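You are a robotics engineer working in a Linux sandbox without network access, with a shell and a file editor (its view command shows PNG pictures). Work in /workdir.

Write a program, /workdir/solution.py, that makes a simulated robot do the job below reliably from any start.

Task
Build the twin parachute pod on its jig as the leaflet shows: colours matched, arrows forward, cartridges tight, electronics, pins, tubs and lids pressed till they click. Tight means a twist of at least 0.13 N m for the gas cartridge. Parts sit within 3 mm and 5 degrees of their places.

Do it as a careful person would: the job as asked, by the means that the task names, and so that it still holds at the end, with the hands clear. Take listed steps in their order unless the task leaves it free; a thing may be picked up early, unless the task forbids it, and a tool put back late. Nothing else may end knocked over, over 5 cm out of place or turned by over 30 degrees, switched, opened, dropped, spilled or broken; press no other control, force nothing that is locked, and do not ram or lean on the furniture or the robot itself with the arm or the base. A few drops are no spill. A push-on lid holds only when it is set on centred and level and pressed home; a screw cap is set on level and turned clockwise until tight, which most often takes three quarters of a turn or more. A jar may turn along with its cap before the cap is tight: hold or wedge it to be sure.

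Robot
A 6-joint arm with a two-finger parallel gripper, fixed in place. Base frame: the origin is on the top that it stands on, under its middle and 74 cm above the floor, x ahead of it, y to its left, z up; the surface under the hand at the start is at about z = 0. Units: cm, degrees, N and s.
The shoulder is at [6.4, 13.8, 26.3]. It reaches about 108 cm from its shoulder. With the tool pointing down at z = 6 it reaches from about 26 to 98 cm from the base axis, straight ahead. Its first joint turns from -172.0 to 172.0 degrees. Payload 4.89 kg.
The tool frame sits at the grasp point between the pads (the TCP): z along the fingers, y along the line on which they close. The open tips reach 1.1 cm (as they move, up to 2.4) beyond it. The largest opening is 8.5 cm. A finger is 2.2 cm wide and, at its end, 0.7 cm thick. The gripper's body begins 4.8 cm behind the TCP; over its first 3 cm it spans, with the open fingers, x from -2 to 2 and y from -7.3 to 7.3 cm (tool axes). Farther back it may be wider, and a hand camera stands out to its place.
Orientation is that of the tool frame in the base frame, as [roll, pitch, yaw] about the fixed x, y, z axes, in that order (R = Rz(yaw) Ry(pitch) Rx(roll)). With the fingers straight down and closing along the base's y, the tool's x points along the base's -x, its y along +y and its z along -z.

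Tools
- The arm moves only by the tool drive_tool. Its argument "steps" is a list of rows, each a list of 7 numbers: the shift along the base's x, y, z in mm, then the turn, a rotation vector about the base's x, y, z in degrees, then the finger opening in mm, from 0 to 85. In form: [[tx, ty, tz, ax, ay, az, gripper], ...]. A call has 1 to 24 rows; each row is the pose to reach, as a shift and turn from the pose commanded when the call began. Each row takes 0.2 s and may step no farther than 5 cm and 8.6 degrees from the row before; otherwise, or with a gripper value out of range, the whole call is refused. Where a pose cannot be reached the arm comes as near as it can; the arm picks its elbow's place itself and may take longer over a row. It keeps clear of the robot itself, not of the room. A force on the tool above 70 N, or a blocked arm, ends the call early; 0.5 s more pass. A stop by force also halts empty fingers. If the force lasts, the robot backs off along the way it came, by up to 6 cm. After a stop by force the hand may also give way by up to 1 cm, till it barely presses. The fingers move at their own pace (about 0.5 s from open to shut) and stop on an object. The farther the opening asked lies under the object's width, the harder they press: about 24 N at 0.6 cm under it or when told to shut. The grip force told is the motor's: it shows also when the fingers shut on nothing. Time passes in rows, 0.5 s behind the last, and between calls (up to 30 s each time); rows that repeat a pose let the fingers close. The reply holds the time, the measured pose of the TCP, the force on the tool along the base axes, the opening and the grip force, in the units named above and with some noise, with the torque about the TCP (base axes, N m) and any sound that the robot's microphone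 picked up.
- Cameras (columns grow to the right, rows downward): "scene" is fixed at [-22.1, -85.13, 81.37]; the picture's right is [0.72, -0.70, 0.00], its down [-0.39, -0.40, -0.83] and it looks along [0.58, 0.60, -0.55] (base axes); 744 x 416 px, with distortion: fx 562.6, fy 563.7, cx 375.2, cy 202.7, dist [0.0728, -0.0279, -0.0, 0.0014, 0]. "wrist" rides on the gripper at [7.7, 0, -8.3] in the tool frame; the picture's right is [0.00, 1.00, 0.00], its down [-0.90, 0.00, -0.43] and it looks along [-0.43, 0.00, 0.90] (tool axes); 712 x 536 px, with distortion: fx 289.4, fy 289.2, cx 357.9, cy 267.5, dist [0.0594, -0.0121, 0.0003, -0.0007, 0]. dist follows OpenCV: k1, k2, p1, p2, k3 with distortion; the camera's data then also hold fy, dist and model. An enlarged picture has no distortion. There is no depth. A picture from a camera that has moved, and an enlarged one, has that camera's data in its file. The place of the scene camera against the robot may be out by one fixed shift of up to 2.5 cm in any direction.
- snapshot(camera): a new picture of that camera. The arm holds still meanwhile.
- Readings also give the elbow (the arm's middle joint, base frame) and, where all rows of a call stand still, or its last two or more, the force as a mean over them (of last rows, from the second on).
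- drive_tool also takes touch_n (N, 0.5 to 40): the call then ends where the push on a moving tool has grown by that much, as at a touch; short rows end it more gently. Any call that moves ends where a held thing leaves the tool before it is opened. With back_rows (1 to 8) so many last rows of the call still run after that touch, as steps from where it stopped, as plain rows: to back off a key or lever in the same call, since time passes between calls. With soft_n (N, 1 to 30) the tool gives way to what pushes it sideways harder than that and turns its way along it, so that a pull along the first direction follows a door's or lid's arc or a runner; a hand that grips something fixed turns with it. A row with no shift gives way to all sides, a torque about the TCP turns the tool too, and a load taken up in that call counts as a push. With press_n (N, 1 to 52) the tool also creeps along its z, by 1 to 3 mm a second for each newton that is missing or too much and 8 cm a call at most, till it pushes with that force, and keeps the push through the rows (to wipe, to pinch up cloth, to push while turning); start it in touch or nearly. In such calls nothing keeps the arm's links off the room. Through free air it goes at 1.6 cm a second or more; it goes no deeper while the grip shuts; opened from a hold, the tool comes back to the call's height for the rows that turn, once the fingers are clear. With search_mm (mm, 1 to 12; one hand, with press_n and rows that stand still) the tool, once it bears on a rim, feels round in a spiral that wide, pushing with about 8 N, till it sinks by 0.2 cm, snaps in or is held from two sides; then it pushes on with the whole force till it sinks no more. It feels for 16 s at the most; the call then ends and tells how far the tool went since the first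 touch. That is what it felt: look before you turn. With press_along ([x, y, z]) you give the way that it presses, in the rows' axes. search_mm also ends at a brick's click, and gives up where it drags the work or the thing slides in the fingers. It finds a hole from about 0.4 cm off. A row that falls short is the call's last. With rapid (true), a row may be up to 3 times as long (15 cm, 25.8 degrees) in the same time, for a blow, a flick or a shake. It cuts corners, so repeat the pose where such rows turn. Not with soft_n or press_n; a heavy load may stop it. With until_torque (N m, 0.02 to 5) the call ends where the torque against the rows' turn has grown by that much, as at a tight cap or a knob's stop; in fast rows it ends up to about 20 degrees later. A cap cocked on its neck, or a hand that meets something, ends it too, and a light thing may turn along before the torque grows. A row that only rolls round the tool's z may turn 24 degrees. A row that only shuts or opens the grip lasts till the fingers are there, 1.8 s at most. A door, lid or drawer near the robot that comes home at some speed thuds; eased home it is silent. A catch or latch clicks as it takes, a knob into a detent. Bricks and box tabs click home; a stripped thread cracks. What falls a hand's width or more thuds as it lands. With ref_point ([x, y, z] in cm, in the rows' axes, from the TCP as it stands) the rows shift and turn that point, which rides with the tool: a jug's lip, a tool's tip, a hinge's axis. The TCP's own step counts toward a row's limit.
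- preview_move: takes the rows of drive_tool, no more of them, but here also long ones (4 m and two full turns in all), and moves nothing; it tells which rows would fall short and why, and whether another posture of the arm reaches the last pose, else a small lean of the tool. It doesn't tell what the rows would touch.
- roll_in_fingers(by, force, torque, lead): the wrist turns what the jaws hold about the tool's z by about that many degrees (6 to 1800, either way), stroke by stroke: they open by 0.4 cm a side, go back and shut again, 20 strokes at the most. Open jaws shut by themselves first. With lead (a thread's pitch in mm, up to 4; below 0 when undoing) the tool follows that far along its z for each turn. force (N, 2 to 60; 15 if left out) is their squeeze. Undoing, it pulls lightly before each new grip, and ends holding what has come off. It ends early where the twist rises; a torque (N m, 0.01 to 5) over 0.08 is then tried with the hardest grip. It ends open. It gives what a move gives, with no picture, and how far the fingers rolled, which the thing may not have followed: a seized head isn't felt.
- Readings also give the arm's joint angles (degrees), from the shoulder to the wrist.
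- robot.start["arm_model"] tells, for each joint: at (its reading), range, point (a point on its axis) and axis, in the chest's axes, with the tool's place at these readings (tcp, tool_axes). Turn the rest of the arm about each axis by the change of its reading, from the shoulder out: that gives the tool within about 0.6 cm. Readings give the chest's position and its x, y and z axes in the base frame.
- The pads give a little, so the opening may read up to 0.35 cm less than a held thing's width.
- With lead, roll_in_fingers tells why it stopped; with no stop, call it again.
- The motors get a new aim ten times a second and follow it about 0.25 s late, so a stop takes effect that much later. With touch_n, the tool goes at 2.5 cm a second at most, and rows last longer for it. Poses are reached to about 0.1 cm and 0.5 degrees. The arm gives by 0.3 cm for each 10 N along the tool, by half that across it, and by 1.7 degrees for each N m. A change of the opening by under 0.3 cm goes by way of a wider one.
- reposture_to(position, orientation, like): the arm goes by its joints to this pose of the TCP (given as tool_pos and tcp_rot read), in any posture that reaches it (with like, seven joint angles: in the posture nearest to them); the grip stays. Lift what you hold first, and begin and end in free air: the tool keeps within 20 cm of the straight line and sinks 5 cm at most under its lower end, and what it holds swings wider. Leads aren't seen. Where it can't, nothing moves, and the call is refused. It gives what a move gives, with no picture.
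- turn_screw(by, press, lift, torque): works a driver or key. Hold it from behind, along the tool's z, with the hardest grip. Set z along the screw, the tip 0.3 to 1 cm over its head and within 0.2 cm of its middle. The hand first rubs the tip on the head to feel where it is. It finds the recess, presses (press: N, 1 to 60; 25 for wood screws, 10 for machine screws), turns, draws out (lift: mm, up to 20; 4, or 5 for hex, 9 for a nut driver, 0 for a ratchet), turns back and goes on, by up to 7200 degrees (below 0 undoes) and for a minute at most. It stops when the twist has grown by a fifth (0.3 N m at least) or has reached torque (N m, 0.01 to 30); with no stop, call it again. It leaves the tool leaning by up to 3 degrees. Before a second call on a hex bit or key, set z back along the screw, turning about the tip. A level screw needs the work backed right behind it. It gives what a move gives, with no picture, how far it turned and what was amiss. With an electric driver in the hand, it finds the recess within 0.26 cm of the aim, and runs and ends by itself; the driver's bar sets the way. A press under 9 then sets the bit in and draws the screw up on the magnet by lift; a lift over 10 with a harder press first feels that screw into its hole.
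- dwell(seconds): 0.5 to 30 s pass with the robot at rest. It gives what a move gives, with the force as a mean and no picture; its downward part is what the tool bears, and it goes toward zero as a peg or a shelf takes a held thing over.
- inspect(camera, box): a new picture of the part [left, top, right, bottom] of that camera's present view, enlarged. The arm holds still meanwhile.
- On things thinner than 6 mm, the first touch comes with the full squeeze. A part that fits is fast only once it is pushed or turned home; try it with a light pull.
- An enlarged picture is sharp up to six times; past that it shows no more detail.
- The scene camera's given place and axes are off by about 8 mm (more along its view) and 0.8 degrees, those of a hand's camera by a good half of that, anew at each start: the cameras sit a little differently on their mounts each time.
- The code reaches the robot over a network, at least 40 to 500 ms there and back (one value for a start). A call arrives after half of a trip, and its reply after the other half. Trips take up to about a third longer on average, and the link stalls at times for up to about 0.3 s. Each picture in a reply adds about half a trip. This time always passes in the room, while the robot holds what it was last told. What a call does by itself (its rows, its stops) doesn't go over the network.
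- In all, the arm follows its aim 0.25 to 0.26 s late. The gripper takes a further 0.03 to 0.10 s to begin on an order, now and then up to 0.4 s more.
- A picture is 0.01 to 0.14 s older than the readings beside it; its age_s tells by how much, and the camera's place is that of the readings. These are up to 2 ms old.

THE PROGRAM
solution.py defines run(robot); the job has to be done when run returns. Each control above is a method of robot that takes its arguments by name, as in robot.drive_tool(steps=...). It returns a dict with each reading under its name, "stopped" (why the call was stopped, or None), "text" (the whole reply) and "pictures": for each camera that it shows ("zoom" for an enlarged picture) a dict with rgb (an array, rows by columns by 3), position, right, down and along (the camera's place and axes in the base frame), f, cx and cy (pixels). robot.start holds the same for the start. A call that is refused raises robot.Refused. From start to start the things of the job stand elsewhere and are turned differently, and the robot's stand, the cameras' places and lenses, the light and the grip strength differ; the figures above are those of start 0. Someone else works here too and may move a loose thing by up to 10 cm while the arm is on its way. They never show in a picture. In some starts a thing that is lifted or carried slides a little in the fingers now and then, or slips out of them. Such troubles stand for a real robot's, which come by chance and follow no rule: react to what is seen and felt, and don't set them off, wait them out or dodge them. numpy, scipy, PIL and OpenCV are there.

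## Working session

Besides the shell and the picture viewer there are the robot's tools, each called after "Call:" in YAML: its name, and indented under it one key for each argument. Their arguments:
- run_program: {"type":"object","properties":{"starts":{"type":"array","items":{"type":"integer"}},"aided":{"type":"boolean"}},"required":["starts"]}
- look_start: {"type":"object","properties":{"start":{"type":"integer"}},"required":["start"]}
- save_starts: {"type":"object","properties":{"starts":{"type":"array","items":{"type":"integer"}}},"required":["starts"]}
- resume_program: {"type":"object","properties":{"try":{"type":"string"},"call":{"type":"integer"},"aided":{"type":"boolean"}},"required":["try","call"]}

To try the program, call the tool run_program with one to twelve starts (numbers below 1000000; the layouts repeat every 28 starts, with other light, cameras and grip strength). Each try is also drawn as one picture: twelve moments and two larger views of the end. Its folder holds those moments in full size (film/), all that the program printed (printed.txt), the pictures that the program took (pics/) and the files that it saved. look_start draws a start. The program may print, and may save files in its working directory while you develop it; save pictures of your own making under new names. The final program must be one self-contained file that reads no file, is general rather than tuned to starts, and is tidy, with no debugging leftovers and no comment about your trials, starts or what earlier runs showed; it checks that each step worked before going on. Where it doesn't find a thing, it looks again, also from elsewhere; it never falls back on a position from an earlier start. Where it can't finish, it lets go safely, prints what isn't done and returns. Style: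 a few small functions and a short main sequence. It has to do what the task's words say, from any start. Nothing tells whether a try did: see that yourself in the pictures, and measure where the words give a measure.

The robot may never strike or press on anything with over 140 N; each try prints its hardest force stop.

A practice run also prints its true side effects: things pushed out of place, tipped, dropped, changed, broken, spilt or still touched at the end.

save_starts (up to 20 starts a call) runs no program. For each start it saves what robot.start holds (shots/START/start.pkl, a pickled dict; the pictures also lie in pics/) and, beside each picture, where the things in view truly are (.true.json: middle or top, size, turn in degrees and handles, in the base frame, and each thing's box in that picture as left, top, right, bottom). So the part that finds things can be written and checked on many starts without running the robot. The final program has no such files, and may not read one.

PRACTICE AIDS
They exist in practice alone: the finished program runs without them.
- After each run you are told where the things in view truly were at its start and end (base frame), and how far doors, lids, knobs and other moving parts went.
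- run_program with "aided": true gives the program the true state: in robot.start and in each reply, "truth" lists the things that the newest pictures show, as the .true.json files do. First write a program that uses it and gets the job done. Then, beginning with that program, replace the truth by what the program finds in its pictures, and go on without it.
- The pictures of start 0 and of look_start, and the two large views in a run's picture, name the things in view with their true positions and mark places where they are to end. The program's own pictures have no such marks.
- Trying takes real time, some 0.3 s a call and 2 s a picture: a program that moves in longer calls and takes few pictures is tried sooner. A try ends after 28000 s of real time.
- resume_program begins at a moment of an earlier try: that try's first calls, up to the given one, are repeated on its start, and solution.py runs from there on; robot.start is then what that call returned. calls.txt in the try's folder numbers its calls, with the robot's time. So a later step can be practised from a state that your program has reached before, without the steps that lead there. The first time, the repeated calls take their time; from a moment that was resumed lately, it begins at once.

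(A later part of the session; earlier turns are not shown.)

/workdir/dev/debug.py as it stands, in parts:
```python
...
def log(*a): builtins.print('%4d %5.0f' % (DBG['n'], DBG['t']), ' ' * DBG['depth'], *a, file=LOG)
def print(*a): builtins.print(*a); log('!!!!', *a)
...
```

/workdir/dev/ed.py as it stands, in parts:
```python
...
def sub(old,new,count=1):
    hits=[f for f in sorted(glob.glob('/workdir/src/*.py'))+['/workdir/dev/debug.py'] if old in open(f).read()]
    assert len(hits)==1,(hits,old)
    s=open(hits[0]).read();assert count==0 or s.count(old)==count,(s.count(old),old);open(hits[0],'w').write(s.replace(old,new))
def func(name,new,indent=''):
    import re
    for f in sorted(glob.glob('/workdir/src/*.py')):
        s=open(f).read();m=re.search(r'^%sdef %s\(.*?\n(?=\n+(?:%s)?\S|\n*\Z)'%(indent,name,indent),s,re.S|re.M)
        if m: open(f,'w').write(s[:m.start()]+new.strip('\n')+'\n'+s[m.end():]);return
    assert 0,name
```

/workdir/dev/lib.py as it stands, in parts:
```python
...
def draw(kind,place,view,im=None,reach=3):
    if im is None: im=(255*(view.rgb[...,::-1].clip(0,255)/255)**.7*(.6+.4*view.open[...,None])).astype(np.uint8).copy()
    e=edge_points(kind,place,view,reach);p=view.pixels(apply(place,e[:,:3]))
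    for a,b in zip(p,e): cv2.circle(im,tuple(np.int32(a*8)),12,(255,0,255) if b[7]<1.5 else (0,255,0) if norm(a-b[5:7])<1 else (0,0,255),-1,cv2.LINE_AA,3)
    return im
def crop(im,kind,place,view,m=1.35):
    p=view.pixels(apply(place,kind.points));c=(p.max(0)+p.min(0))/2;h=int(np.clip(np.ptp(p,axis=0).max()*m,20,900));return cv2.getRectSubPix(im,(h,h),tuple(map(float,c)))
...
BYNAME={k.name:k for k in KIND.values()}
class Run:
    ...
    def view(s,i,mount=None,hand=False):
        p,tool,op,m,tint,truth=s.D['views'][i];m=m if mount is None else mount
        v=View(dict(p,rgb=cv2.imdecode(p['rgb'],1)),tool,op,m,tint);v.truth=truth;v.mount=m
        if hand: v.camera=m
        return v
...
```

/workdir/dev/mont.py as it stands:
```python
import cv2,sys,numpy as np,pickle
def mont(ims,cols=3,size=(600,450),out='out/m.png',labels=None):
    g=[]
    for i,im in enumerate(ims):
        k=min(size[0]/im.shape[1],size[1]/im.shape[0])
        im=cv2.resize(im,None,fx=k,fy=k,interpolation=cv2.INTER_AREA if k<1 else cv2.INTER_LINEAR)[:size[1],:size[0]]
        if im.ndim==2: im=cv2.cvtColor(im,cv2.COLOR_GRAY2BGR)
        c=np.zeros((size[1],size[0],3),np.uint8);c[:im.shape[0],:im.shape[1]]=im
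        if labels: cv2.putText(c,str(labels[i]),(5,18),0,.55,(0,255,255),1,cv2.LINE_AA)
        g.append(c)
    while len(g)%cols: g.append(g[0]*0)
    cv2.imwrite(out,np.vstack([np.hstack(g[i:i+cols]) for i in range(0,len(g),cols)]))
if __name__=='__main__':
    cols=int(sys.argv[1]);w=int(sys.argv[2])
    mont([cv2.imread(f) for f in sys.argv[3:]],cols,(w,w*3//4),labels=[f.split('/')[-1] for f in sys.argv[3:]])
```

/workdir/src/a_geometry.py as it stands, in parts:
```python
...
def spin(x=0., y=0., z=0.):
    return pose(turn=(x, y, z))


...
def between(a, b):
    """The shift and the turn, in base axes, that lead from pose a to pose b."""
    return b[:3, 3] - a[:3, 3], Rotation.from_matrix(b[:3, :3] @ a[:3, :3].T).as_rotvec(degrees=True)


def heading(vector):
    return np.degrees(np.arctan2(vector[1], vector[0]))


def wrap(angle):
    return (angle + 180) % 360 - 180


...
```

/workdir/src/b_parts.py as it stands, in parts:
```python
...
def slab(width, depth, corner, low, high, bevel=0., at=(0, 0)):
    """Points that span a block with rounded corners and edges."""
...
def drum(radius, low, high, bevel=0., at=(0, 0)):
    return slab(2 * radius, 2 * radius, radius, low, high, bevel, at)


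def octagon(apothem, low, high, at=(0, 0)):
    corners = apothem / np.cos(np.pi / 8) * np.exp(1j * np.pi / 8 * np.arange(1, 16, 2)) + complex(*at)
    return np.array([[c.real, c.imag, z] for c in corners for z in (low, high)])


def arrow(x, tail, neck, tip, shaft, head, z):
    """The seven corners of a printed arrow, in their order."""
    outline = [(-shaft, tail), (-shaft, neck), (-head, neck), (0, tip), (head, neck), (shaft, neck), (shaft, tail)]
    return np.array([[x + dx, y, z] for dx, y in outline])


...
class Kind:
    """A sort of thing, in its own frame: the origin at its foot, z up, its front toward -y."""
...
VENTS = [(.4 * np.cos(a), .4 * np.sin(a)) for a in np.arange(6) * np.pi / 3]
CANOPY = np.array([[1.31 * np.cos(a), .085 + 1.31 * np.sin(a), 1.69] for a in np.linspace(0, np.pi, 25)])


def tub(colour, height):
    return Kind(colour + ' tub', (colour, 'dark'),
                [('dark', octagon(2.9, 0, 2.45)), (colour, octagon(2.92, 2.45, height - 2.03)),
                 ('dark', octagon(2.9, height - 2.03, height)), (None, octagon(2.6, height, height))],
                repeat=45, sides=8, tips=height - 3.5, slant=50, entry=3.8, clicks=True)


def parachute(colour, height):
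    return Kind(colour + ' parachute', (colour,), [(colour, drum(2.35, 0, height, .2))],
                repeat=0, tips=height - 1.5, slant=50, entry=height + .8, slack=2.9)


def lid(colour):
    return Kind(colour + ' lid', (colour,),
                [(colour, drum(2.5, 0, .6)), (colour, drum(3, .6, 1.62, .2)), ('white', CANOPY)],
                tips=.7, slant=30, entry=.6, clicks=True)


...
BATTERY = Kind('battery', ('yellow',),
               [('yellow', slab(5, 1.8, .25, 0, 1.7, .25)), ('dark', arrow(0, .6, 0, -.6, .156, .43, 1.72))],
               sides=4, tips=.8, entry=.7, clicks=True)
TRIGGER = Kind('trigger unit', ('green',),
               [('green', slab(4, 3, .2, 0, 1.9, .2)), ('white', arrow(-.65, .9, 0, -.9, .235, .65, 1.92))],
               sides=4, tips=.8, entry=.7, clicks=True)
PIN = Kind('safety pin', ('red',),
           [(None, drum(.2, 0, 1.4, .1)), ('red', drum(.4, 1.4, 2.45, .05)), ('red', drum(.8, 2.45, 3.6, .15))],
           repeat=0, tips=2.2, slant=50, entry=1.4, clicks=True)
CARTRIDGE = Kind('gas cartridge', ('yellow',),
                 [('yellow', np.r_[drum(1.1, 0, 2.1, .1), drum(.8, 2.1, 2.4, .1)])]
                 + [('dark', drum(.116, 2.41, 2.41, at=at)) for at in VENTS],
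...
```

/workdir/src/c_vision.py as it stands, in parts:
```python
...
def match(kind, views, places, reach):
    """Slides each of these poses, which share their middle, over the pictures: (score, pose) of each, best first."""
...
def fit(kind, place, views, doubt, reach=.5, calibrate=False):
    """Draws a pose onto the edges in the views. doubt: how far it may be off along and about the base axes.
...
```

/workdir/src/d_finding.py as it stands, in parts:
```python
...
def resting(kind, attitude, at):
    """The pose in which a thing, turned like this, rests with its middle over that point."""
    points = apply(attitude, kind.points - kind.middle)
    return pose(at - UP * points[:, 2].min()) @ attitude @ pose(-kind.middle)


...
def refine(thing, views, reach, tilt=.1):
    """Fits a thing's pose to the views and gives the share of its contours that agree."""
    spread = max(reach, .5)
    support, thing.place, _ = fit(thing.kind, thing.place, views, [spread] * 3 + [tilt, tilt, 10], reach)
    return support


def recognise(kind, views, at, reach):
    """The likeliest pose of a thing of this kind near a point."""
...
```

```bash
cd /workdir && cat dev/lib.py dev/ed.py dev/tune.py dev/ov.py mkx.sh; ls runs | tail -20; ls dev; ls shots | tr '\n' ' '
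```

```text
import pickle,glob,sys,time,os
sys.path.insert(0,'/workdir/dev')
from mont import mont
for f in sorted(glob.glob('/workdir/src/[a-z]_*.py')): exec(compile(open(f).read(),f,'exec'))
np.set_printoptions(precision=2,suppress=True,linewidth=220)
KIND={'carrier plate':PLATE,'white piston':PISTON,'green trigger unit':TRIGGER,'yellow backup battery':BATTERY,'gas cartridge':CARTRIDGE,'red safety pin':PIN,'leaflet':LEAFLET,'jig':JIG}
for c in BAYS: KIND.update({c+' tub':TUBS[c],c+' lid':LIDS[c],c+' packed parachute':PARACHUTES[c]})
def truepose(o): return pose([*o['centre'][:2],o['foot_top_z'][0]],[0,0,o['yaw']])
def draw(kind,place,view,im=None,reach=3):
    if im is None: im=(255*(view.rgb[...,::-1].clip(0,255)/255)**.7*(.6+.4*view.open[...,None])).astype(np.uint8).copy()
    e=edge_points(kind,place,view,reach);p=view.pixels(apply(place,e[:,:3]))
    for a,b in zip(p,e): cv2.circle(im,tuple(np.int32(a*8)),12,(255,0,255) if b[7]<1.5 else (0,255,0) if norm(a-b[5:7])<1 else (0,0,255),-1,cv2.LINE_AA,3)
    return im
def crop(im,kind,place,view,m=1.35):
    p=view.pixels(apply(place,kind.points));c=(p.max(0)+p.min(0))/2;h=int(np.clip(np.ptp(p,axis=0).max()*m,20,900));return cv2.getRectSubPix(im,(h,h),tuple(map(float,c)))
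def show(T): return '%s yaw %.1f tilt %s'%(T[:3,3],heading(T[:3,0]),swing(UP,T[:3,2])[:2].round(1))
FILES=sorted(glob.glob('/workdir/runs/014_*/views.pkl'))
def load(f):
    D=pickle.load(open(f,'rb'));D['tint']=table_tint(D['views'][0]['pic']);D['mount']=MOUNT
    D['get']=lambda *n:[View(v['pic'],v['tool'],v['width'],D['mount'],D['tint']) for v in D['views'] if v['name'] in n];return D
BYNAME={k.name:k for k in KIND.values()}
class Run:
    def __init__(s,name):
        s.D=pickle.load(open(glob.glob(f'/workdir/runs/{name}/debug.pkl')[0],'rb'));s.fits=s.D['fits'];s.name=name
    def view(s,i,mount=None,hand=False):
        p,tool,op,m,tint,truth=s.D['views'][i];m=m if mount is None else mount
        v=View(dict(p,rgb=cv2.imdecode(p['rgb'],1)),tool,op,m,tint);v.truth=truth;v.mount=m
        if hand: v.camera=m
        return v
    def overlay(s,i):
        F=[f for f in s.fits if i in f[3]];v=s.view(i,hand=bool(F) and 'check_load' in F[-1][0])
        if F: return draw(BYNAME[F[-1][1]],F[-1][4][1],v)
        return (255*(v.rgb[...,::-1].clip(0,255)/255)**.7).astype(np.uint8)
import glob
def sub(old,new,count=1):
    hits=[f for f in sorted(glob.glob('/workdir/src/*.py'))+['/workdir/dev/debug.py'] if old in open(f).read()]
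    assert len(hits)==1,(hits,old)
    s=open(hits[0]).read();assert count==0 or s.count(old)==count,(s.count(old),old);open(hits[0],'w').write(s.replace(old,new))
def func(name,new,indent=''):
    import re
    for f in sorted(glob.glob('/workdir/src/*.py')):
        s=open(f).read();m=re.search(r'^%sdef %s\(.*?\n(?=\n+(?:%s)?\S|\n*\Z)'%(indent,name,indent),s,re.S|re.M)
        if m: open(f,'w').write(s[:m.start()]+new.strip('\n')+'\n'+s[m.end():]);return
    assert 0,name
exec(open('/workdir/dev/lib.py').read())
def canopy(r,y,z): return np.array([[r*np.cos(a),y+r*np.sin(a),z] for a in np.linspace(0,np.pi,25)])
def chute(c,h): return lambda r,r2,b,lo,hi,z1,z2:[(c,drum(r,lo,z1+1,b)),(c,drum(r2,z1,z2)),(c,np.r_[drum(r2,z2,z2),drum(r,z2,hi,b)])]
def tubm(c,h): return lambda a,a2,z1,z2,ai:[('dark',octagon(a,0,z1)),(c,octagon(a2,z1,z2)),('dark',octagon(a,z2,h)),(None,octagon(ai,h,h))]
def lidm(c): return lambda r,lo,hi,b,cr,cy,cz:[(c,drum(2.5,0,lo)),(c,drum(r,lo,hi,b)),('white',canopy(cr,cy,cz))]
M={'battery':(lambda w,d,h,b,t,n,p,s,hd,z:[('yellow',slab(w,d,b,0,h,b)),('dark',arrow(0,t,n,p,s,hd,z))],[5,1.8,1.7,.25,.6,0,-.6,.156,.43,1.72]),
'trigger unit':(lambda w,d,h,b,x,t,n,p,s,hd,z:[('green',slab(w,d,b,0,h,b)),('white',arrow(x,t,n,p,s,hd,z))],[4,3,1.9,.2,-.65,.9,0,-.9,.235,.65,1.92]),
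'safety pin':(lambda r0,r1,r2,z1,z2,h,b:[(None,drum(r0,0,z1,.1)),('red',drum(r1,z1,z2,.05)),('red',drum(r2,z2,h,b))],[.2,.4,.8,1.4,2.45,3.6,.15]),
'gas cartridge':(lambda r,r2,z1,h,b,vz:[('yellow',np.r_[drum(r,0,z1,b),drum(r2,z1,h,.1)])]+[('dark',drum(.116,vz,vz,at=at)) for at in VENTS],[1.1,.8,2.1,2.4,.1,2.41]),
'piston':(lambda r,h,b:[('pale',drum(r,0,h,b))],[2.47,2.8,.15]),
'orange tub':(tubm('orange',10),[2.9,2.92,2.45,7.97,2.6]),'blue tub':(tubm('blue',8.4),[2.9,2.92,2.1,6.7,2.6]),
'orange lid':(lidm('orange'),[3,.6,1.62,.2,1.31,.12,1.65]),'blue lid':(lidm('blue'),[3,.6,1.62,.2,1.31,.12,1.65]),
'orange parachute':(chute('orange',5.4),[2.3,2.33,.4,0,5.3,1.8,3.9]),'blue parachute':(chute('blue',3.8),[2.3,2.33,.4,0,3.7,1.35,2.85])}
runs=[Run(n) for n in sys.argv[1].split(',')]
def dist(k,P,v,E,idx):
    out=np.zeros(len(E))
    for j,(c,pts) in enumerate(k.pieces):
        px=v.pixels(apply(P,pts)).astype(np.float32);h=px if len(pts)==7 else cv2.convexHull(px)
        for i in np.where(idx==j)[0]: out[i]=cv2.pointPolygonTest(h,tuple(E[i]),True)
    return out
ims=[]
for name in sys.argv[2:] or M:
    mk,x=M[name];x=np.array(x,float);x0=x.copy();K0=BYNAME[name];K=lambda x:Kind(name,K0.colours,mk(*x));G=[]
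    for R in runs:
        mount=R.D['views'][-1][3];last=None
        for st,n,P0,ids,(s,P,_) in R.fits:
            if n!=name: continue
            if st[-1]=='refine' and len(ids)==2 and 'detect' not in st and lean(P)<2 and abs(P[2,3])<.45:
                P=P.copy();P[2,3]=0;G.append([P,[R.view(i,mount) for i in ids],[.3,.3,.003,.01,.01,5]]);last=ids[-1]
            elif st[-1]=='check_load' and last==ids[0]-1:
                G.append([P0,[R.view(ids[0],mount,True)],[.3,.05,.02,.1,.1,5]]);last=None
    for it,reach in enumerate((.3,.2,.12,.08,.08)):
        k=K(x);Ks=[K(x+.01*e) for e in np.eye(len(x))];H=np.eye(len(x))/.1**2;g=H@(x-x0);S=[]
        for grp in G:
            s,grp[0],_=fit(k,grp[0],grp[1],grp[2],reach);S.append(s);P=grp[0];r=[];J=[]
            for v in grp[1]:
                sc=v.focal[0]/norm(v.camera[:3,3]-apply(P,k.middle));e=edge_points(k,P,v,reach*sc);E=e[e[:,7]>1.5][:,5:7]
                idx=np.argmin([abs(dist(k,P,v,E,np.full(len(E),j)))-.03*sc*j*(it<9) for j in range(len(k.pieces))],0)
                d=dist(k,P,v,E,idx);c=apply(P,k.middle);r.append(d/sc)
                J.append(np.array([(dist(q,P,v,E,idx)-d)/.01 for q in Ks]+[(dist(k,pose(c+u[:3],u[3:]*20)@pose(-c)@P,v,E,idx)-d)/.01 for u in np.eye(6)*.01]).T/sc)
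            r=np.concatenate(r);J=np.vstack(J);w=1/((reach/5)**2+r*r)/10;A=(J.T*w)@J;b=(J.T*w)@r;n=len(x)
            A[n:,n:]+=np.diag(1/(np.array(grp[2])/[1,1,1,20,20,20])**2);Q=A[:n,n:]@inv(A[n:,n:]);H+=A[:n,:n]-Q@A[n:,:n];g+=b[:n]-Q@b[n:]
        x=x-np.linalg.solve(H,g)
    print(name,len(G),dict(zip(mk.__code__.co_varnames,x.round(3).tolist())),'support %.2f min %.2f'%(np.mean(S),min(S)),flush=True)
    ims.append(draw(K(x),G[-1][0],G[-1][1][0]))
mont(ims,4,(480,360),'/workdir/out/a.png')
exec(open('/workdir/dev/lib.py').read())
ims=[];L=[]
for a in sys.argv[1:]:
    n,ids=a.split(':');R=Run(n)
    for i in ids.split(','): ims.append(R.overlay(int(i)));L.append(n+' v'+i)
c=min(len(ims),4);w=int(os.environ.get('W',480));mont(ims,c,(w,w*3//4),'/workdir/out/a.png',L)
#!/bin/sh
cd /workdir; cat src/[a-z]_*.py $1 dev/debug.py > solution.py
014_start57
014_start58
014_start60
014_start61
014_start62
014_start63
014_start64
014_start65
014_start66
014_start67
015_start29
016_start10
016_start2
017_start10
018_start0
018_start1
018_start10
018_start3
018_start5
018_start8
ba.py
base.py
cls.py
col.py
core0.py
debug.py
ed.py
exp1.py
exp2.py
exp3.py
exp4.py
lib.py
mont.py
ortho.py
ov.py
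survey.py
t1.py
t10.py
t11.py
t12.py
t2.py
t3.py
t4.py
t5.py
t6.py
t7.py
t8.py
t9.py
tune.py
x1.py
0 1 10 11 12 13 14 15 16 17 18 19 2 20 21 22 23 24 25 26 27 3 4 5 6 7 8 9 
```

View /workdir/start0/pics/000_scene.png

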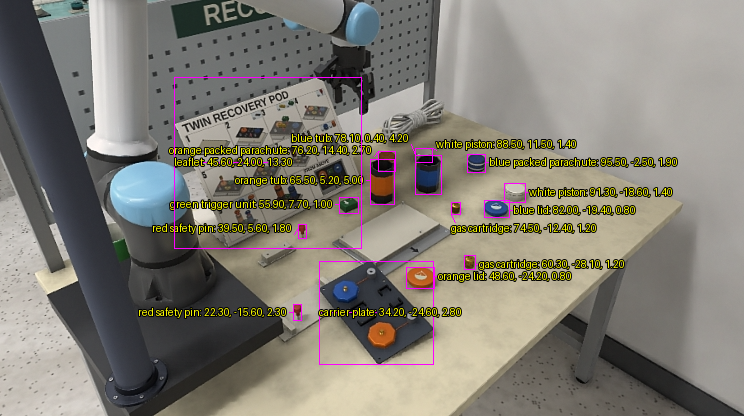

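```bash
cd /workdir && python3 - <<'E'
s=open('dev/tune.py').read()
s=s.replace("def chute(c,h): return lambda r,r2,b,lo,hi,z1,z2:[(c,drum(r,lo,z1+1,b)),(c,drum(r2,z1,z2)),(c,np.r_[drum(r2,z2,z2),drum(r,z2,hi,b)])]",
"def chute(c,h): return lambda r,r2,b,lo,hi,z1,z2,rt,bt:[(c,drum(r,lo,z1+1,b)),(c,drum(r2,z1,z2)),(c,np.r_[drum(r2,z2,z2),drum(rt,z2,hi,bt)])]")
s=s.replace("[2.3,2.33,.4,0,5.3,1.8,3.9]","[2.325,2.4,.36,0.05,5.4,1.83,4.02,2.35,.2]").replace("[2.3,2.33,.4,0,3.7,1.35,2.85]","[2.325,2.4,.36,0.05,3.8,1.34,2.88,2.35,.2]")
open('dev/tune.py','w').write(s)
E
python3 dev/tune.py 018_start0,018_start1,018_start3,018_start5 'orange parachute' 'blue parachute'
```

```text
orange parachute 8 {'r': 2.301, 'r2': 2.373, 'b': 0.417, 'lo': 0.117, 'hi': 5.489, 'z1': 1.919, 'z2': 4.086, 'rt': 2.287, 'bt': 0.245} support 0.78 min 0.75
blue parachute 8 {'r': 2.318, 'r2': 2.401, 'b': 0.392, 'lo': 0.042, 'hi': 3.876, 'z1': 1.385, 'z2': 2.918, 'rt': 2.276, 'bt': 0.276} support 0.70 min 0.52
```

View /workdir/out/a.png

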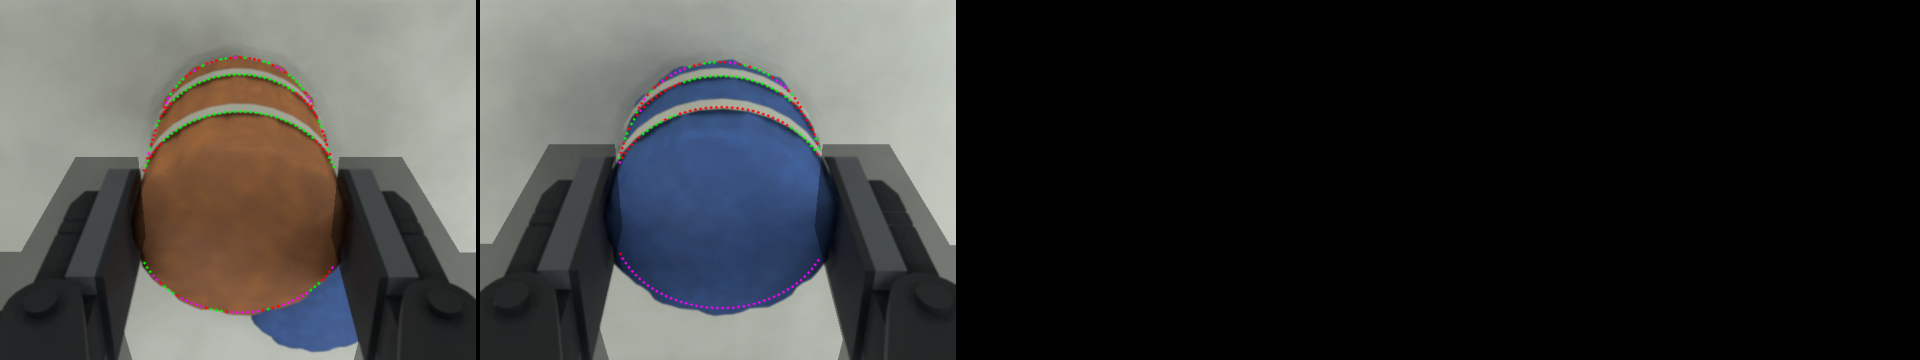

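```bash
cd /workdir && sed -i 's/\[2.325,2.4,.36,0.05,3.8,1.34,2.88,2.35,.2\]/[2.325,2.4,.36,0.05,3.9,1.37,2.9,2.42,.25]/' dev/tune.py && python3 dev/tune.py 018_start0,018_start1,018_start3,018_start5,016_start2 'blue parachute' && for r in 018_start0 018_start1 018_start3 018_start5; do grep -n "parachute" runs/$r/log.txt | grep -E "recognise|refine|fit " | grep -v cand | cut -c1-190 | sed 's/  */ /g' | grep blue | head -4; done
```

```text
blue parachute 8 {'r': 2.325, 'r2': 2.411, 'b': 0.401, 'lo': 0.041, 'hi': 3.927, 'z1': 1.393, 'z2': 2.927, 'rt': 2.281, 'bt': 0.224} support 0.73 min 0.66
371: 385 854 recognise [v102] -> <blue parachute 0.64 [95.74 -2.57 -0.46] y-3.4 t[-0. -0.] ERR [ 0.24 -0.07 -0.46] yaw -146.0 tilt 0> cpu 0.0
372: 387 856 refine <blue parachute 0.00 [95.76 -2.59 -0.39] y2.0 t[-0. -0.] ERR [ 0.26 -0.09 -0.39] yaw -146.0 tilt 0> [v103] -> 0.67 cpu 0.0
373: 387 856 refine <blue parachute 0.55 [95.75 -2.58 -0.38] y-4.9 t[-0. -0.] ERR [ 0.25 -0.08 -0.38] yaw -146.0 tilt 0> [v102 v103] -> 0.64 cpu 0.0
376: 392 862 fit blue parachute [v104] 0.47 moved [-0.39 0.01 0.27] [-0.04 -1.56 -0.02]
324: 363 808 recognise [v91] -> <blue parachute 0.53 [ 86.38 -62.45 -0.52] y0.3 t[0. 0.] ERR [ 0.48 -0.35 -0.52] yaw 128.0 tilt 0> cpu 0.1
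325: 365 810 refine <blue parachute 0.00 [ 86.32 -62.37 -0.39] y2.8 t[0. 0.] ERR [ 0.42 -0.27 -0.39] yaw 128.0 tilt 0> [v92] -> 0.60 cpu 0.0
326: 365 810 refine <blue parachute 0.48 [ 86.31 -62.38 -0.39] y3.7 t[0. 0.] ERR [ 0.41 -0.28 -0.39] yaw 128.0 tilt 0> [v91 v92] -> 0.52 cpu 0.0
329: 372 819 fit blue parachute [v93] 0.64 moved [ 0.19 -0.01 -0.42] [ 0.13 3.7 -0.25]
282: 307 768 recognise [v79] -> <blue parachute 0.61 [ 10.63 -68.61 -0.48] y-2.7 t[-0. 0.] ERR [ 0.03 -0.21 -0.48] yaw -161.0 tilt 0> cpu 0.0
283: 309 770 refine <blue parachute 0.00 [ 10.57 -68.7 -0.49] y-3.6 t[-0. -0.] ERR [-0.03 -0.3 -0.49] yaw -161.0 tilt 0> [v80] -> 0.64 cpu 0.0
284: 309 770 refine <blue parachute 0.70 [ 10.6 -68.64 -0.44] y-6.9 t[-0. -0.] ERR [ 0. -0.24 -0.44] yaw -161.0 tilt 0> [v79 v80] -> 0.60 cpu 0.0
287: 315 779 fit blue parachute [v81] 0.44 moved [-0.37 -0. 0.19] [-0.02 -3.22 0.02]
296: 309 856 recognise [v85] -> <blue parachute 0.61 [ 14.16 -70.54 -0.61] y-4.0 t[-0. 0.] ERR [-0.04 -0.24 -0.61] yaw 163.0 tilt 0> cpu 0.0
297: 311 859 refine <blue parachute 0.00 [ 14.17 -70.52 -0.44] y-6.1 t[-0. -0.] ERR [-0.03 -0.22 -0.44] yaw 163.0 tilt 0> [v86] -> 0.62 cpu 0.0
298: 311 859 refine <blue parachute 0.62 [ 14.17 -70.48 -0.4 ] y-0.8 t[-0. 0.] ERR [-0.03 -0.18 -0.4 ] yaw 163.0 tilt 0> [v85 v86] -> 0.58 cpu 0.0
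301: 316 867 fit blue parachute [v87] 0.50 moved [-0.37 0.01 0.1 ] [-0.03 -2.53 0.04]
```

```bash
cd /workdir && python3 - <<'E'
exec(open('dev/ed.py').read())
sub("[1.31 * np.cos(a), .085 + 1.31 * np.sin(a), 1.69]","[1.3 * np.cos(a), .1 + 1.3 * np.sin(a), 1.74]")
func('tub','''
def tub(colour, height):
    low, high = .246 * height, .795 * height
    return Kind(colour + ' tub', (colour, 'dark'),
                [('dark', octagon(2.9, 0, low)), (colour, octagon(2.92, low, high)),
                 ('dark', octagon(2.9, high, height)), (None, octagon(2.6, height, height))],
                repeat=45, sides=8, tips=height - 3.5, slant=50, entry=3.8, clicks=True)
''')
func('parachute','''
def parachute(colour, height):
    low, high = .355 * height, .755 * height
    return Kind(colour + ' parachute', (colour,),
                [(colour, drum(2.32, .05, low + 1, .4)), (colour, drum(2.4, low, high)),
                 (colour, np.r_[drum(2.4, high, high), drum(2.29, high, height + .1, .23)])],
                repeat=0, tips=height - 1.5, slant=50, entry=height + .8, slack=2.9)
''')
sub("[(colour, drum(2.5, 0, .6)), (colour, drum(3, .6, 1.62, .2)), ('white', CANOPY)]","[(colour, drum(2.5, 0, .55)), (colour, drum(2.99, .55, 1.61, .2)), ('white', CANOPY)]")
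sub("slab(5, 1.8, .25, 0, 1.7, .25)), ('dark', arrow(0, .6, 0, -.6, .156, .43, 1.72))","slab(5, 1.81, .33, 0, 1.73, .33)), ('dark', arrow(0, .6, 0, -.6, .156, .43, 1.745))")
sub("slab(4, 3, .2, 0, 1.9, .2)), ('white', arrow(-.65, .9, 0, -.9, .235, .65, 1.92))","slab(3.98, 2.98, .2, 0, 1.92, .2)), ('white', arrow(-.6, .9, 0, -.9, .238, .66, 1.93))")
sub("[(None, drum(.2, 0, 1.4, .1)), ('red', drum(.4, 1.4, 2.45, .05)), ('red', drum(.8, 2.45, 3.6, .15))]","[(None, drum(.2, 0, 1.36, .1)), ('red', drum(.4, 1.36, 2.44, .05)), ('red', drum(.79, 2.44, 3.56, .07))]")
sub("np.r_[drum(1.1, 0, 2.1, .1), drum(.8, 2.1, 2.4, .1)]","np.r_[drum(1.1, 0, 2.2, .1), drum(.8, 2.2, 2.4, .1)]")
E
cat > dev/t13.py <<'E'
exec(open('/workdir/dev/lib.py').read())
ims=[]
for n in sys.argv[1].split(','):
    R=Run(n)
    for st,name,P0,ids,(s,P,_) in R.fits:
        if 'lid' in name and st[-1]=='refine' and len(ids)==2 and 'detect' not in st:
            k=BYNAME[name];V=[R.view(i) for i in ids];T=V[1].truth[name][0]
            t=recognise(k,V[:1],np.r_[P[:2,3],0],3);a=wrap(heading(t.place[:3,0])-T['yaw'])
            m=match(k,V[:1],[resting(k,spin(z=z),np.r_[P[:2,3],0]) for z in range(0,360,15)],3)[0]
            s=refine(t,V,.3);b=wrap(heading(t.place[:3,0])-T['yaw'])
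            print(n,name,'match %.0f'%wrap(heading(m[1][:3,0])-T['yaw']),'%.2f %.1f | %.2f %.1f'%(t.score,a,s,b),t.middle-T['centre'])
            ims.append(crop(draw(k,t.place,V[1]),k,t.place,V[1],1.1))
mont(ims[:10],5,(380,380),'/workdir/out/a.png')
E
python3 dev/t13.py 018_start0,018_start1,018_start3,018_start5,016_start2
```

```text
018_start0 orange lid match -7 0.87 -1.2 | 0.98 -0.4 [0.01 0.02 0.07]
018_start0 blue lid match 8 0.87 1.5 | 0.96 0.6 [0.05 0.06 0.03]
018_start1 orange lid match 8 0.89 -0.1 | 0.97 -0.4 [-0.1   0.03  0.08]
018_start1 blue lid match 3 0.89 -0.4 | 0.98 -0.6 [-0.07 -0.02  0.09]
018_start3 orange lid match -2 0.89 -0.8 | 0.97 -0.7 [-0.05  0.08  0.12]
018_start3 blue lid match -9 0.86 -0.6 | 0.98 -0.6 [0.02 0.02 0.09]
018_start5 orange lid match -13 0.89 -0.7 | 0.97 -0.4 [0.06 0.05 0.09]
018_start5 blue lid match -1 0.87 -0.3 | 0.97 -0.4 [-0.01  0.05  0.07]
016_start2 orange lid match 0 0.86 -0.3 | 0.97 -0.3 [-0.   -0.01  0.02]
016_start2 blue lid match 8 0.86 0.6 | 0.97 0.6 [ 0.05 -0.02  0.02]
```

View /workdir/out/a.png

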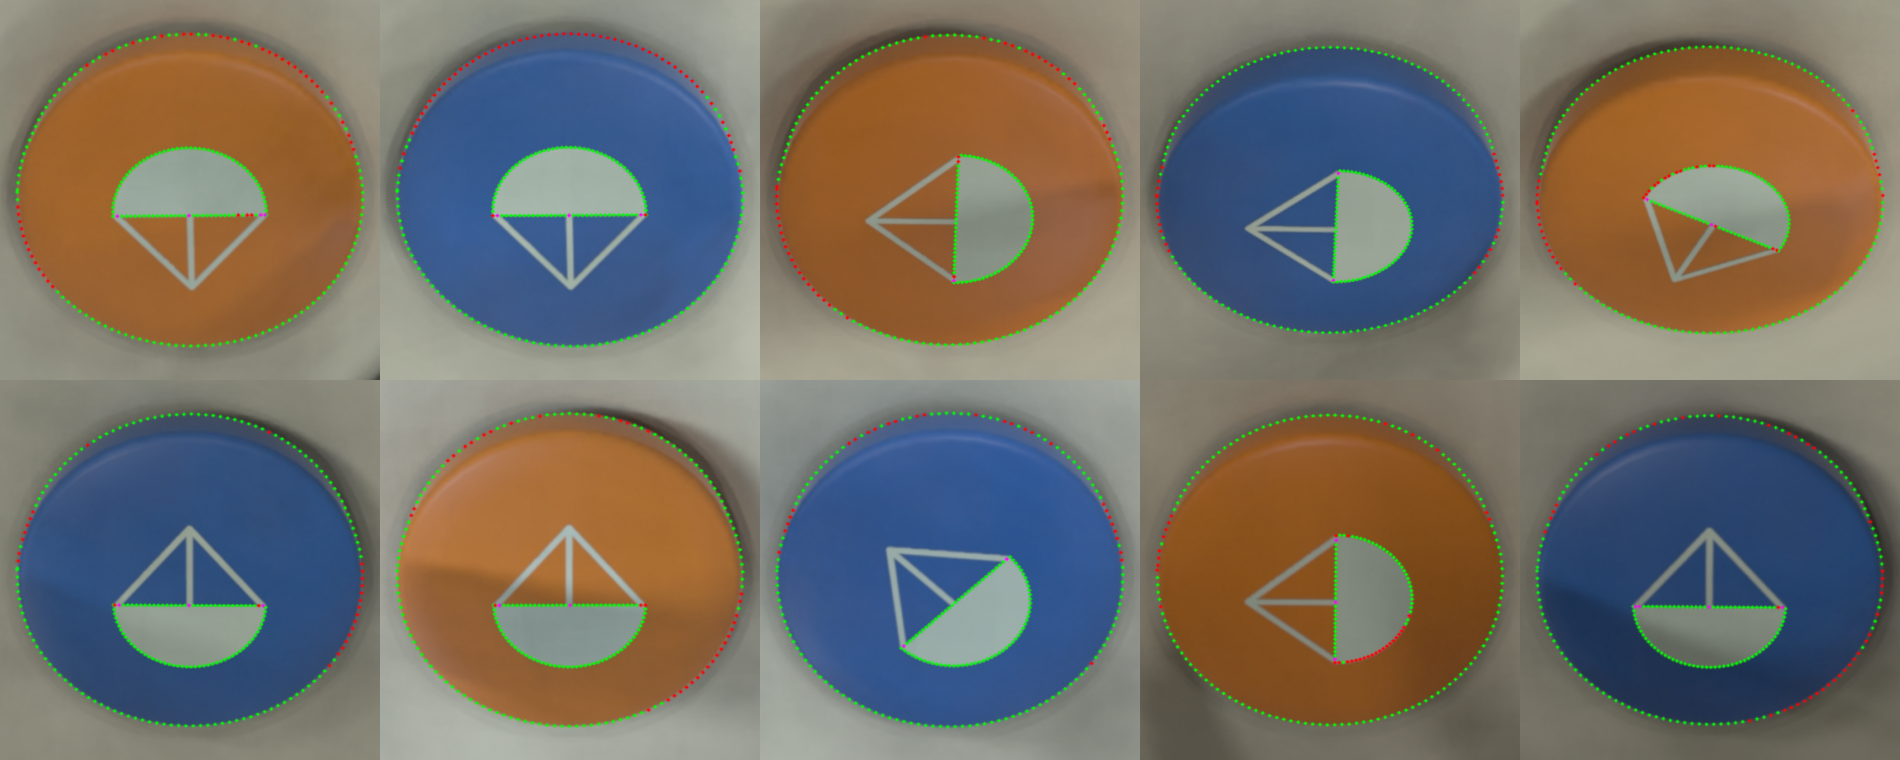

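```bash
cd /workdir && cat > dev/slides.py <<'E'
import sys,re,glob,numpy as np
for pat in sys.argv[1:]:
  for f in sorted(glob.glob(f'/workdir/runs/{pat}/log.txt')):
    L=open(f).read().split('\n')
    for a,b in zip(L,L[1:]):
        m=re.search(r'fit (.*?) \[v(\d+)\] (\S+) moved \[(.*?)\] \[(.*?)\]',a)
        if m and (' load ' in b or 'not in the fingers' in b):
            d=np.array(m[4].split(),float);t=np.array(m[5].split(),float)
            if np.abs(d).max()>.2 and 'para' not in m[1] or np.abs(d).max()>.5 or np.abs(t).max()>3 or float(m[3])<.45: print(f.split('/')[3],a[:11],m[1],'v'+m[2],m[3],d,t.round(0))
E
python3 dev/slides.py '01[68]*'; grep -h '!!!!' runs/01[68]*/log.txt | cut -c1-150; ./lg 018_start10 0 999 'tub|!!!' | tail -14
```

```text
016_start2  164   390  safety pin v53 0.81 [ 0.3  -0.01 -0.37] [ 0.  5. -0.]
016_start2  303   824  orange parachute v88 0.45 [-0.64  0.   -0.02] [ -0. -11.   0.]
016_start2  362   972  blue lid v100 0.62 [ 0.12  0.   -0.05] [-0.  0.  5.]
018_start0  212   390  safety pin v60 0.74 [-0.17 -0.01  0.33] [ 0. -0. -0.]
018_start0  215   398  safety pin v61 0.89 [ 0.16  0.   -0.07] [-0.  9.  0.]
018_start0  248   457  gas cartridge v70 0.93 [-0.09  0.02  0.25] [ 0.  0. -0.]
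018_start0  331   744  orange tub v91 0.57 [0.1  0.01 0.25] [ 0. -0.  0.]
018_start0  370   805  orange parachute v100 0.48 [-0.73  0.03 -0.04] [ -0. -10.   0.]
018_start1  152   297  safety pin v44 0.78 [-0.23 -0.03  0.49] [ 0.  0. -1.]
018_start1  155   304  safety pin v45 0.90 [ 0.33 -0.03 -0.37] [ 0.  8. -1.]
018_start1  346   760  orange parachute v89 0.52 [-0.69 -0.   -0.06] [  0. -11.   0.]
018_start1  348   765  orange parachute v90 0.44 [-0.04  0.01  0.03] [-0.  0. -0.]
018_start1  372   819  blue parachute v93 0.64 [ 0.19 -0.01 -0.42] [ 0.  4. -0.]
018_start10  207   534  gas cartridge v57 0.96 [-0.09  0.06  0.29] [-0.  0.  0.]
018_start10  273   749  orange tub v73 0.15 [ 0.64  0.02 -0.29] [ 0.  2. -0.]
018_start10  276   753  orange tub v74 0.20 [-0.11 -0.   -0.06] [ 0. -3. -0.]
018_start3   39   110  plate v16 0.41 [-0.19 -0.    0.13] [-0. -3.  0.]
018_start3  290   721  orange parachute v77 0.70 [-0.16 -0.01 -0.1 ] [-0. -3. -0.]
018_start3  292   726  orange parachute v78 0.52 [-0.66  0.01  0.01] [ 0. -9.  0.]
018_start3  315   779  blue parachute v81 0.44 [-0.37 -0.    0.19] [-0. -3.  0.]
018_start3  317   783  blue parachute v82 0.48 [-0.13 -0.01 -0.05] [-0. -5. -0.]
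018_start5   39   119  plate v16 0.80 [0.02 0.01 0.27] [-0.  4. -0.]
018_start5  138   320  safety pin v43 0.70 [-0.23 -0.08  0.39] [ 0. -5. -2.]
018_start5  141   328  safety pin v44 0.85 [ 0.31 -0.01 -0.31] [ 0. 12. -1.]
018_start5  291   793  orange parachute v83 0.55 [-0.72  0.   -0.05] [  0. -11.   0.]
018_start5  318   872  blue parachute v88 0.52 [-0.09  0.03  0.18] [-0.  6. -0.]
018_start5  362   982  blue lid v96 0.74 [ 0.1   0.02 -0.27] [-0.  0. -0.]
  99   240   !!!! Trying again: a move ended early: the pose is out of reach.
 117   287   !!!! Trying again: the trigger unit did not click.
 118   288  !!!! Stopped: a move ended early: the pose is out of reach. Not fitted: trigger unit, safety pin, safety pin, gas cartridge, gas cartridge
 372   994  !!!! The pod is built.
 160   314   !!!! Trying again: the fingers did not close on the safety pin.
 172   331   !!!! Trying again: the fingers did not close on the safety pin.
 183   346   !!!! Trying again: the fingers did not close on the safety pin.
 194   362   !!!! Trying again: the fingers did not close on the safety pin.
 450   970  !!!! The pod is built.
 428   912  !!!! The pod is built.
 192   506   !!!! Trying again: the gas cartridge left the fingers.
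 273   749   !!!! Trying again: the orange tub is not in the fingers as it was gripped.
 276   753  !!!! Stopped: the orange tub is not in the fingers as it was gripped. Not fitted: orange tub, blue tub, orange parachute, blue parachute, 
 373   894  !!!! The pod is built.
 374  1012  !!!! The pod is built.
 134   285   !!!! Trying again: there is no room to grip the safety pin.
 136   290   !!!! Trying again: there is no room to grip the safety pin.
 138   294   !!!! Trying again: there is no room to grip the safety pin.
 140   297   !!!! Trying again: there is no room to grip the safety pin.
 142   301   !!!! Trying again: there is no room to grip the safety pin.
 144   304  !!!! Stopped: a move ended early: the pose is out of reach. Not fitted: safety pin, safety pin, gas cartridge, gas cartridge, piston, pist
 192 506 !!!! Trying again: the gas cartridge left the fingers.
 259 722 install orange tub [-6.50 2.50 0]
 259 722 choose_grasp <orange tub .80 [94.08 36.35 .24] y6.7 t[-0. 0.] ERR [-.12 -.05 .24] yaw -173.0 tilt 0> -> <grasp w5.8 tilt -10 final True> cpu .2
 261 726 recognise [v70] -> <orange tub .87 [94.15 36.4 -.05] y6.7 t[-.1 -.1] ERR [-.05 .01 -.05] yaw -173.0 tilt 0> cpu .0
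 264 731 refine <orange tub .00 [94.18 36.41 -.02] y6.7 t[-.1 -.1] ERR [-.03 .02 -.02] yaw -173.0 tilt 0> [v71] -> 1.00 cpu .0
 264 731 refine <orange tub .80 [94.17 36.41 -.01] y6.7 t[-.1 -.1] ERR [-.04 .02 -.01] yaw -173.0 tilt 0> [v70 v71] -> .98 cpu .0
 264 731 pick <orange tub .80 [94.17 36.41 -.01] y6.7 t[-.1 -.1] ERR [-.04 .02 -.01] yaw -173.0 tilt 0> <grasp w5.8 tilt -10 final True>
 271 743 fit orange tub [v72] .99 moved [-.01 .09 .03] [-.19 -.06 .18]
 271 743 fit orange tub [v72] .99 moved [0. .07 .03] [-0. -0. .45]
 271 743 load <orange tub .00 [94.18 36.42 1.95] y6.4 t[-.3 -0.] ERR [-.03 .04 -.05] yaw -173.0 tilt 0> w 5.79
 273 749 fit orange tub [v73] .15 moved [.64 .02 -.29] [.03 1.64 -.13]
 273 749 !!!! Trying again: the orange tub is not in the fingers as it was gripped.
 276 753 fit orange tub [v74] .20 moved [-.11 -0. -.06] [.05 -2.57 -.11]
 276 753 !!!! Stopped: the orange tub is not in the fingers as it was gripped. Not fitted: orange tub, blue tub, orange parachute, blue parachute, orange lid, blue lid.
```

```bash
cd /workdir && cat > dev/t14.py <<'E'
exec(open('/workdir/dev/lib.py').read())
res={}
for n in sys.argv[1].split(','):
    R=Run(n);last=-9;done=set()
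    for st,name,P0,ids,(s,P,_) in R.fits:
        if 'check_load' in st and ids[0] not in done:
            done.add(ids[0])
            if ids[0]!=last+1: N=P0
            last=ids[0];k=BYNAME[name];v=R.view(last);F=N@spin(z=heading(N[1,:3])-90);v.camera=inv(F)@v.mount;p=inv(F)@N;y=5 if k.sides==24 else .5
            out=[]
            for d,reach in (([.1,.05,.05,.01,.01,y],.25),([.5,.05,.5,.01,.01,y],.6),([.5,.05,.5,.3,8,y],.6)):
                s,q,_=fit(k,p,[v],d,reach);a,b=between(p,q);out.append('%.2f %5.2f %5.2f %3.0f'%(s,a[0],a[2],b[1]))
            res.setdefault(name.split()[-1],[]).append('%-8s v%-3d '%(n[4:],last)+' | '.join(out))
for k in sys.argv[2:]: print(k);print('\n'.join(res[k][::int(os.environ.get('S',1))]))
for k in res: print(k,np.percentile([float(l.split()[2]) for l in res[k]],[0,10,50]))
E
S=2 python3 dev/t14.py 018_start0,018_start1,018_start3,018_start5,016_start2,018_start10 plate pin parachute
```

```text
plate
start0   v15  0.96  0.03 -0.00  -0 | 0.95  0.03 -0.00  -0 | 0.98  0.03  0.01  -0
start1   v19  0.92 -0.01  0.00   0 | 0.92 -0.01  0.00   0 | 0.95 -0.01  0.00   0
start3   v15  0.88 -0.01  0.04  -0 | 0.90 -0.01  0.04  -0 | 0.95 -0.01  0.05  -0
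start5   v15  0.94 -0.00  0.05   0 | 0.94 -0.00  0.06   0 | 0.93 -0.00  0.05   0
start2   v18  0.95 -0.01  0.05   0 | 0.95 -0.01  0.05   0 | 0.95 -0.02  0.05   0
start10  v15  0.98 -0.02  0.07   0 | 0.98 -0.02  0.07   0 | 0.96 -0.02  0.06   0
pin
start0   v44  0.96  0.03 -0.07  -0 | 0.97  0.05 -0.10  -0 | 0.96  0.05 -0.08  -0
start0   v60  0.98  0.04  0.01   0 | 0.72  0.32 -0.09  -0 | 0.88  0.28 -0.16   7
start1   v15  0.87  0.01 -0.03  -0 | 0.88  0.07 -0.11  -0 | 0.96  0.07 -0.11  -0
start1   v44  0.83  0.03 -0.03   0 | 0.77  0.48 -0.20   0 | 0.81  0.19 -0.17   7
start1   v49  0.97  0.05 -0.02  -0 | 0.97  0.07 -0.04  -0 | 0.98  0.07 -0.01  -1
start3   v37  0.96  0.07 -0.06  -0 | 0.98  0.09 -0.09  -0 | 0.98  0.10 -0.07  -1
start3   v42  0.99  0.07 -0.05  -0 | 0.98  0.08 -0.06  -0 | 0.99  0.08 -0.05  -0
start5   v38  0.97  0.03 -0.02  -0 | 0.96  0.03 -0.03  -0 | 0.97  0.04 -0.02  -0
start5   v43  0.74  0.05 -0.00   0 | 0.63  0.46 -0.18   0 | 0.65  0.53 -0.22   2
start2   v14  0.89  0.05 -0.04  -0 | 0.92  0.10 -0.10  -0 | 0.91  0.10 -0.09  -0
start2   v41  0.97  0.07 -0.02  -0 | 0.98  0.09 -0.04  -0 | 0.99  0.09 -0.01  -1
start2   v52  0.81  0.06  0.08   0 | 0.80  0.08  0.08   0 | 0.76 -0.08  0.11   2
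start10  v37  0.75 -0.10 -0.03  -0 | 0.97  0.07 -0.29  -0 | 0.97  0.07 -0.27  -0
start10  v42  0.98  0.05 -0.02  -0 | 0.98  0.06 -0.04  -0 | 0.98  0.06 -0.02  -0
parachute
start0   v100 0.83  0.03  0.03   0 | 0.83  0.02  0.06   0 | 0.84  0.00  0.05   0
start0   v104 0.83 -0.06  0.06   0 | 0.85 -0.07  0.08   0 | 0.86 -0.12  0.10   1
start1   v89  0.82 -0.05  0.03   0 | 0.85 -0.07  0.08   0 | 0.83 -0.08  0.07   0
start1   v93  0.59 -0.09  0.04   0 | 0.62 -0.12  0.06   0 | 0.87 -0.40  0.16   2
start3   v77  0.83  0.02  0.04   0 | 0.85  0.00  0.07   0 | 0.85 -0.01  0.07   0
start3   v81  0.83 -0.06  0.05   0 | 0.82 -0.08  0.09   0 | 0.88 -0.14  0.11   1
start5   v83  0.83  0.00  0.04   0 | 0.83 -0.01  0.08   0 | 0.83 -0.01  0.08   0
start5   v87  0.64 -0.01  0.08   0 | 0.80 -0.08  0.22   0 | 0.85 -0.15  0.25   1
start2   v87  0.84  0.07  0.06   0 | 0.84  0.05  0.10   0 | 0.85  0.01  0.09   1
start2   v91  0.55 -0.07  0.01   0 | 0.59 -0.12  0.05   0 | 0.91 -0.34  0.14   2
plate [0.3  0.42 0.91]
battery [0.98 0.99 0.99]
unit [0.99 0.99 0.99]
pin [0.74 0.79 0.95]
cartridge [0.91 0.96 1.  ]
piston [0.97 0.98 0.99]
tub [0.1  0.51 0.94]
parachute [0.55 0.56 0.82]
lid [0.63 0.9  0.97]
```

```bash
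cd /workdir && python3 dev/t14.py 018_start0,018_start1,018_start3,018_start5,016_start2,018_start10 plate tub lid parachute| awk '$3<0.72' | head -30; python3 dev/ov.py 018_start3:16 018_start5:16 018_start10:73 018_start1:93
```

```text
plate
start3   v16  0.30 -0.14 -0.04  -0 | 0.38  0.18 -0.35  -0 | 0.41  0.18 -0.09  -3
start5   v16  0.42 -0.06 -0.03   0 | 0.40 -0.06 -0.05   0 | 0.80 -0.07 -0.20   4
start10  v16  0.43 -0.03 -0.14  -0 | 0.47 -0.05 -0.31  -0 | 0.97  0.00 -0.14  -2
tub
start0   v91  0.44 -0.16 -0.03  -0 | 0.58 -0.11 -0.23  -0 | 0.58 -0.09 -0.23  -0
start10  v73  0.10 -0.02 -0.01   0 | 0.15 -0.64  0.40  -0 | 0.17 -0.54  0.38  -0
start10  v74  0.18 -0.03 -0.02  -0 | 0.15 -0.23  0.01  -0 | 0.16 -0.11 -0.03  -0
lid
start5   v96  0.65  0.10  0.10  -0 | 0.93 -0.11  0.29  -0 | 0.97 -0.11  0.29  -0
start5   v97  0.63  0.10  0.09  -0 | 0.92 -0.12  0.30  -0 | 0.96 -0.11  0.30  -0
parachute
start1   v93  0.59 -0.09  0.04   0 | 0.62 -0.12  0.06   0 | 0.87 -0.40  0.16   2
start1   v94  0.56 -0.07  0.04   0 | 0.59 -0.10  0.05   0 | 0.86 -0.39  0.16   2
start5   v87  0.64 -0.01  0.08   0 | 0.80 -0.08  0.22   0 | 0.85 -0.15  0.25   1
start5   v88  0.61 -0.02  0.08   0 | 0.76 -0.09  0.24   0 | 0.82 -0.15  0.26   1
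start2   v91  0.55 -0.07  0.01   0 | 0.59 -0.12  0.05   0 | 0.91 -0.34  0.14   2
start2   v92  0.56 -0.07  0.02   0 | 0.58 -0.11  0.04   0 | 0.91 -0.34  0.14   2
plate [0.3  0.42 0.91]
tub [0.1  0.51 0.94]
parachute [0.55 0.56 0.82]
```

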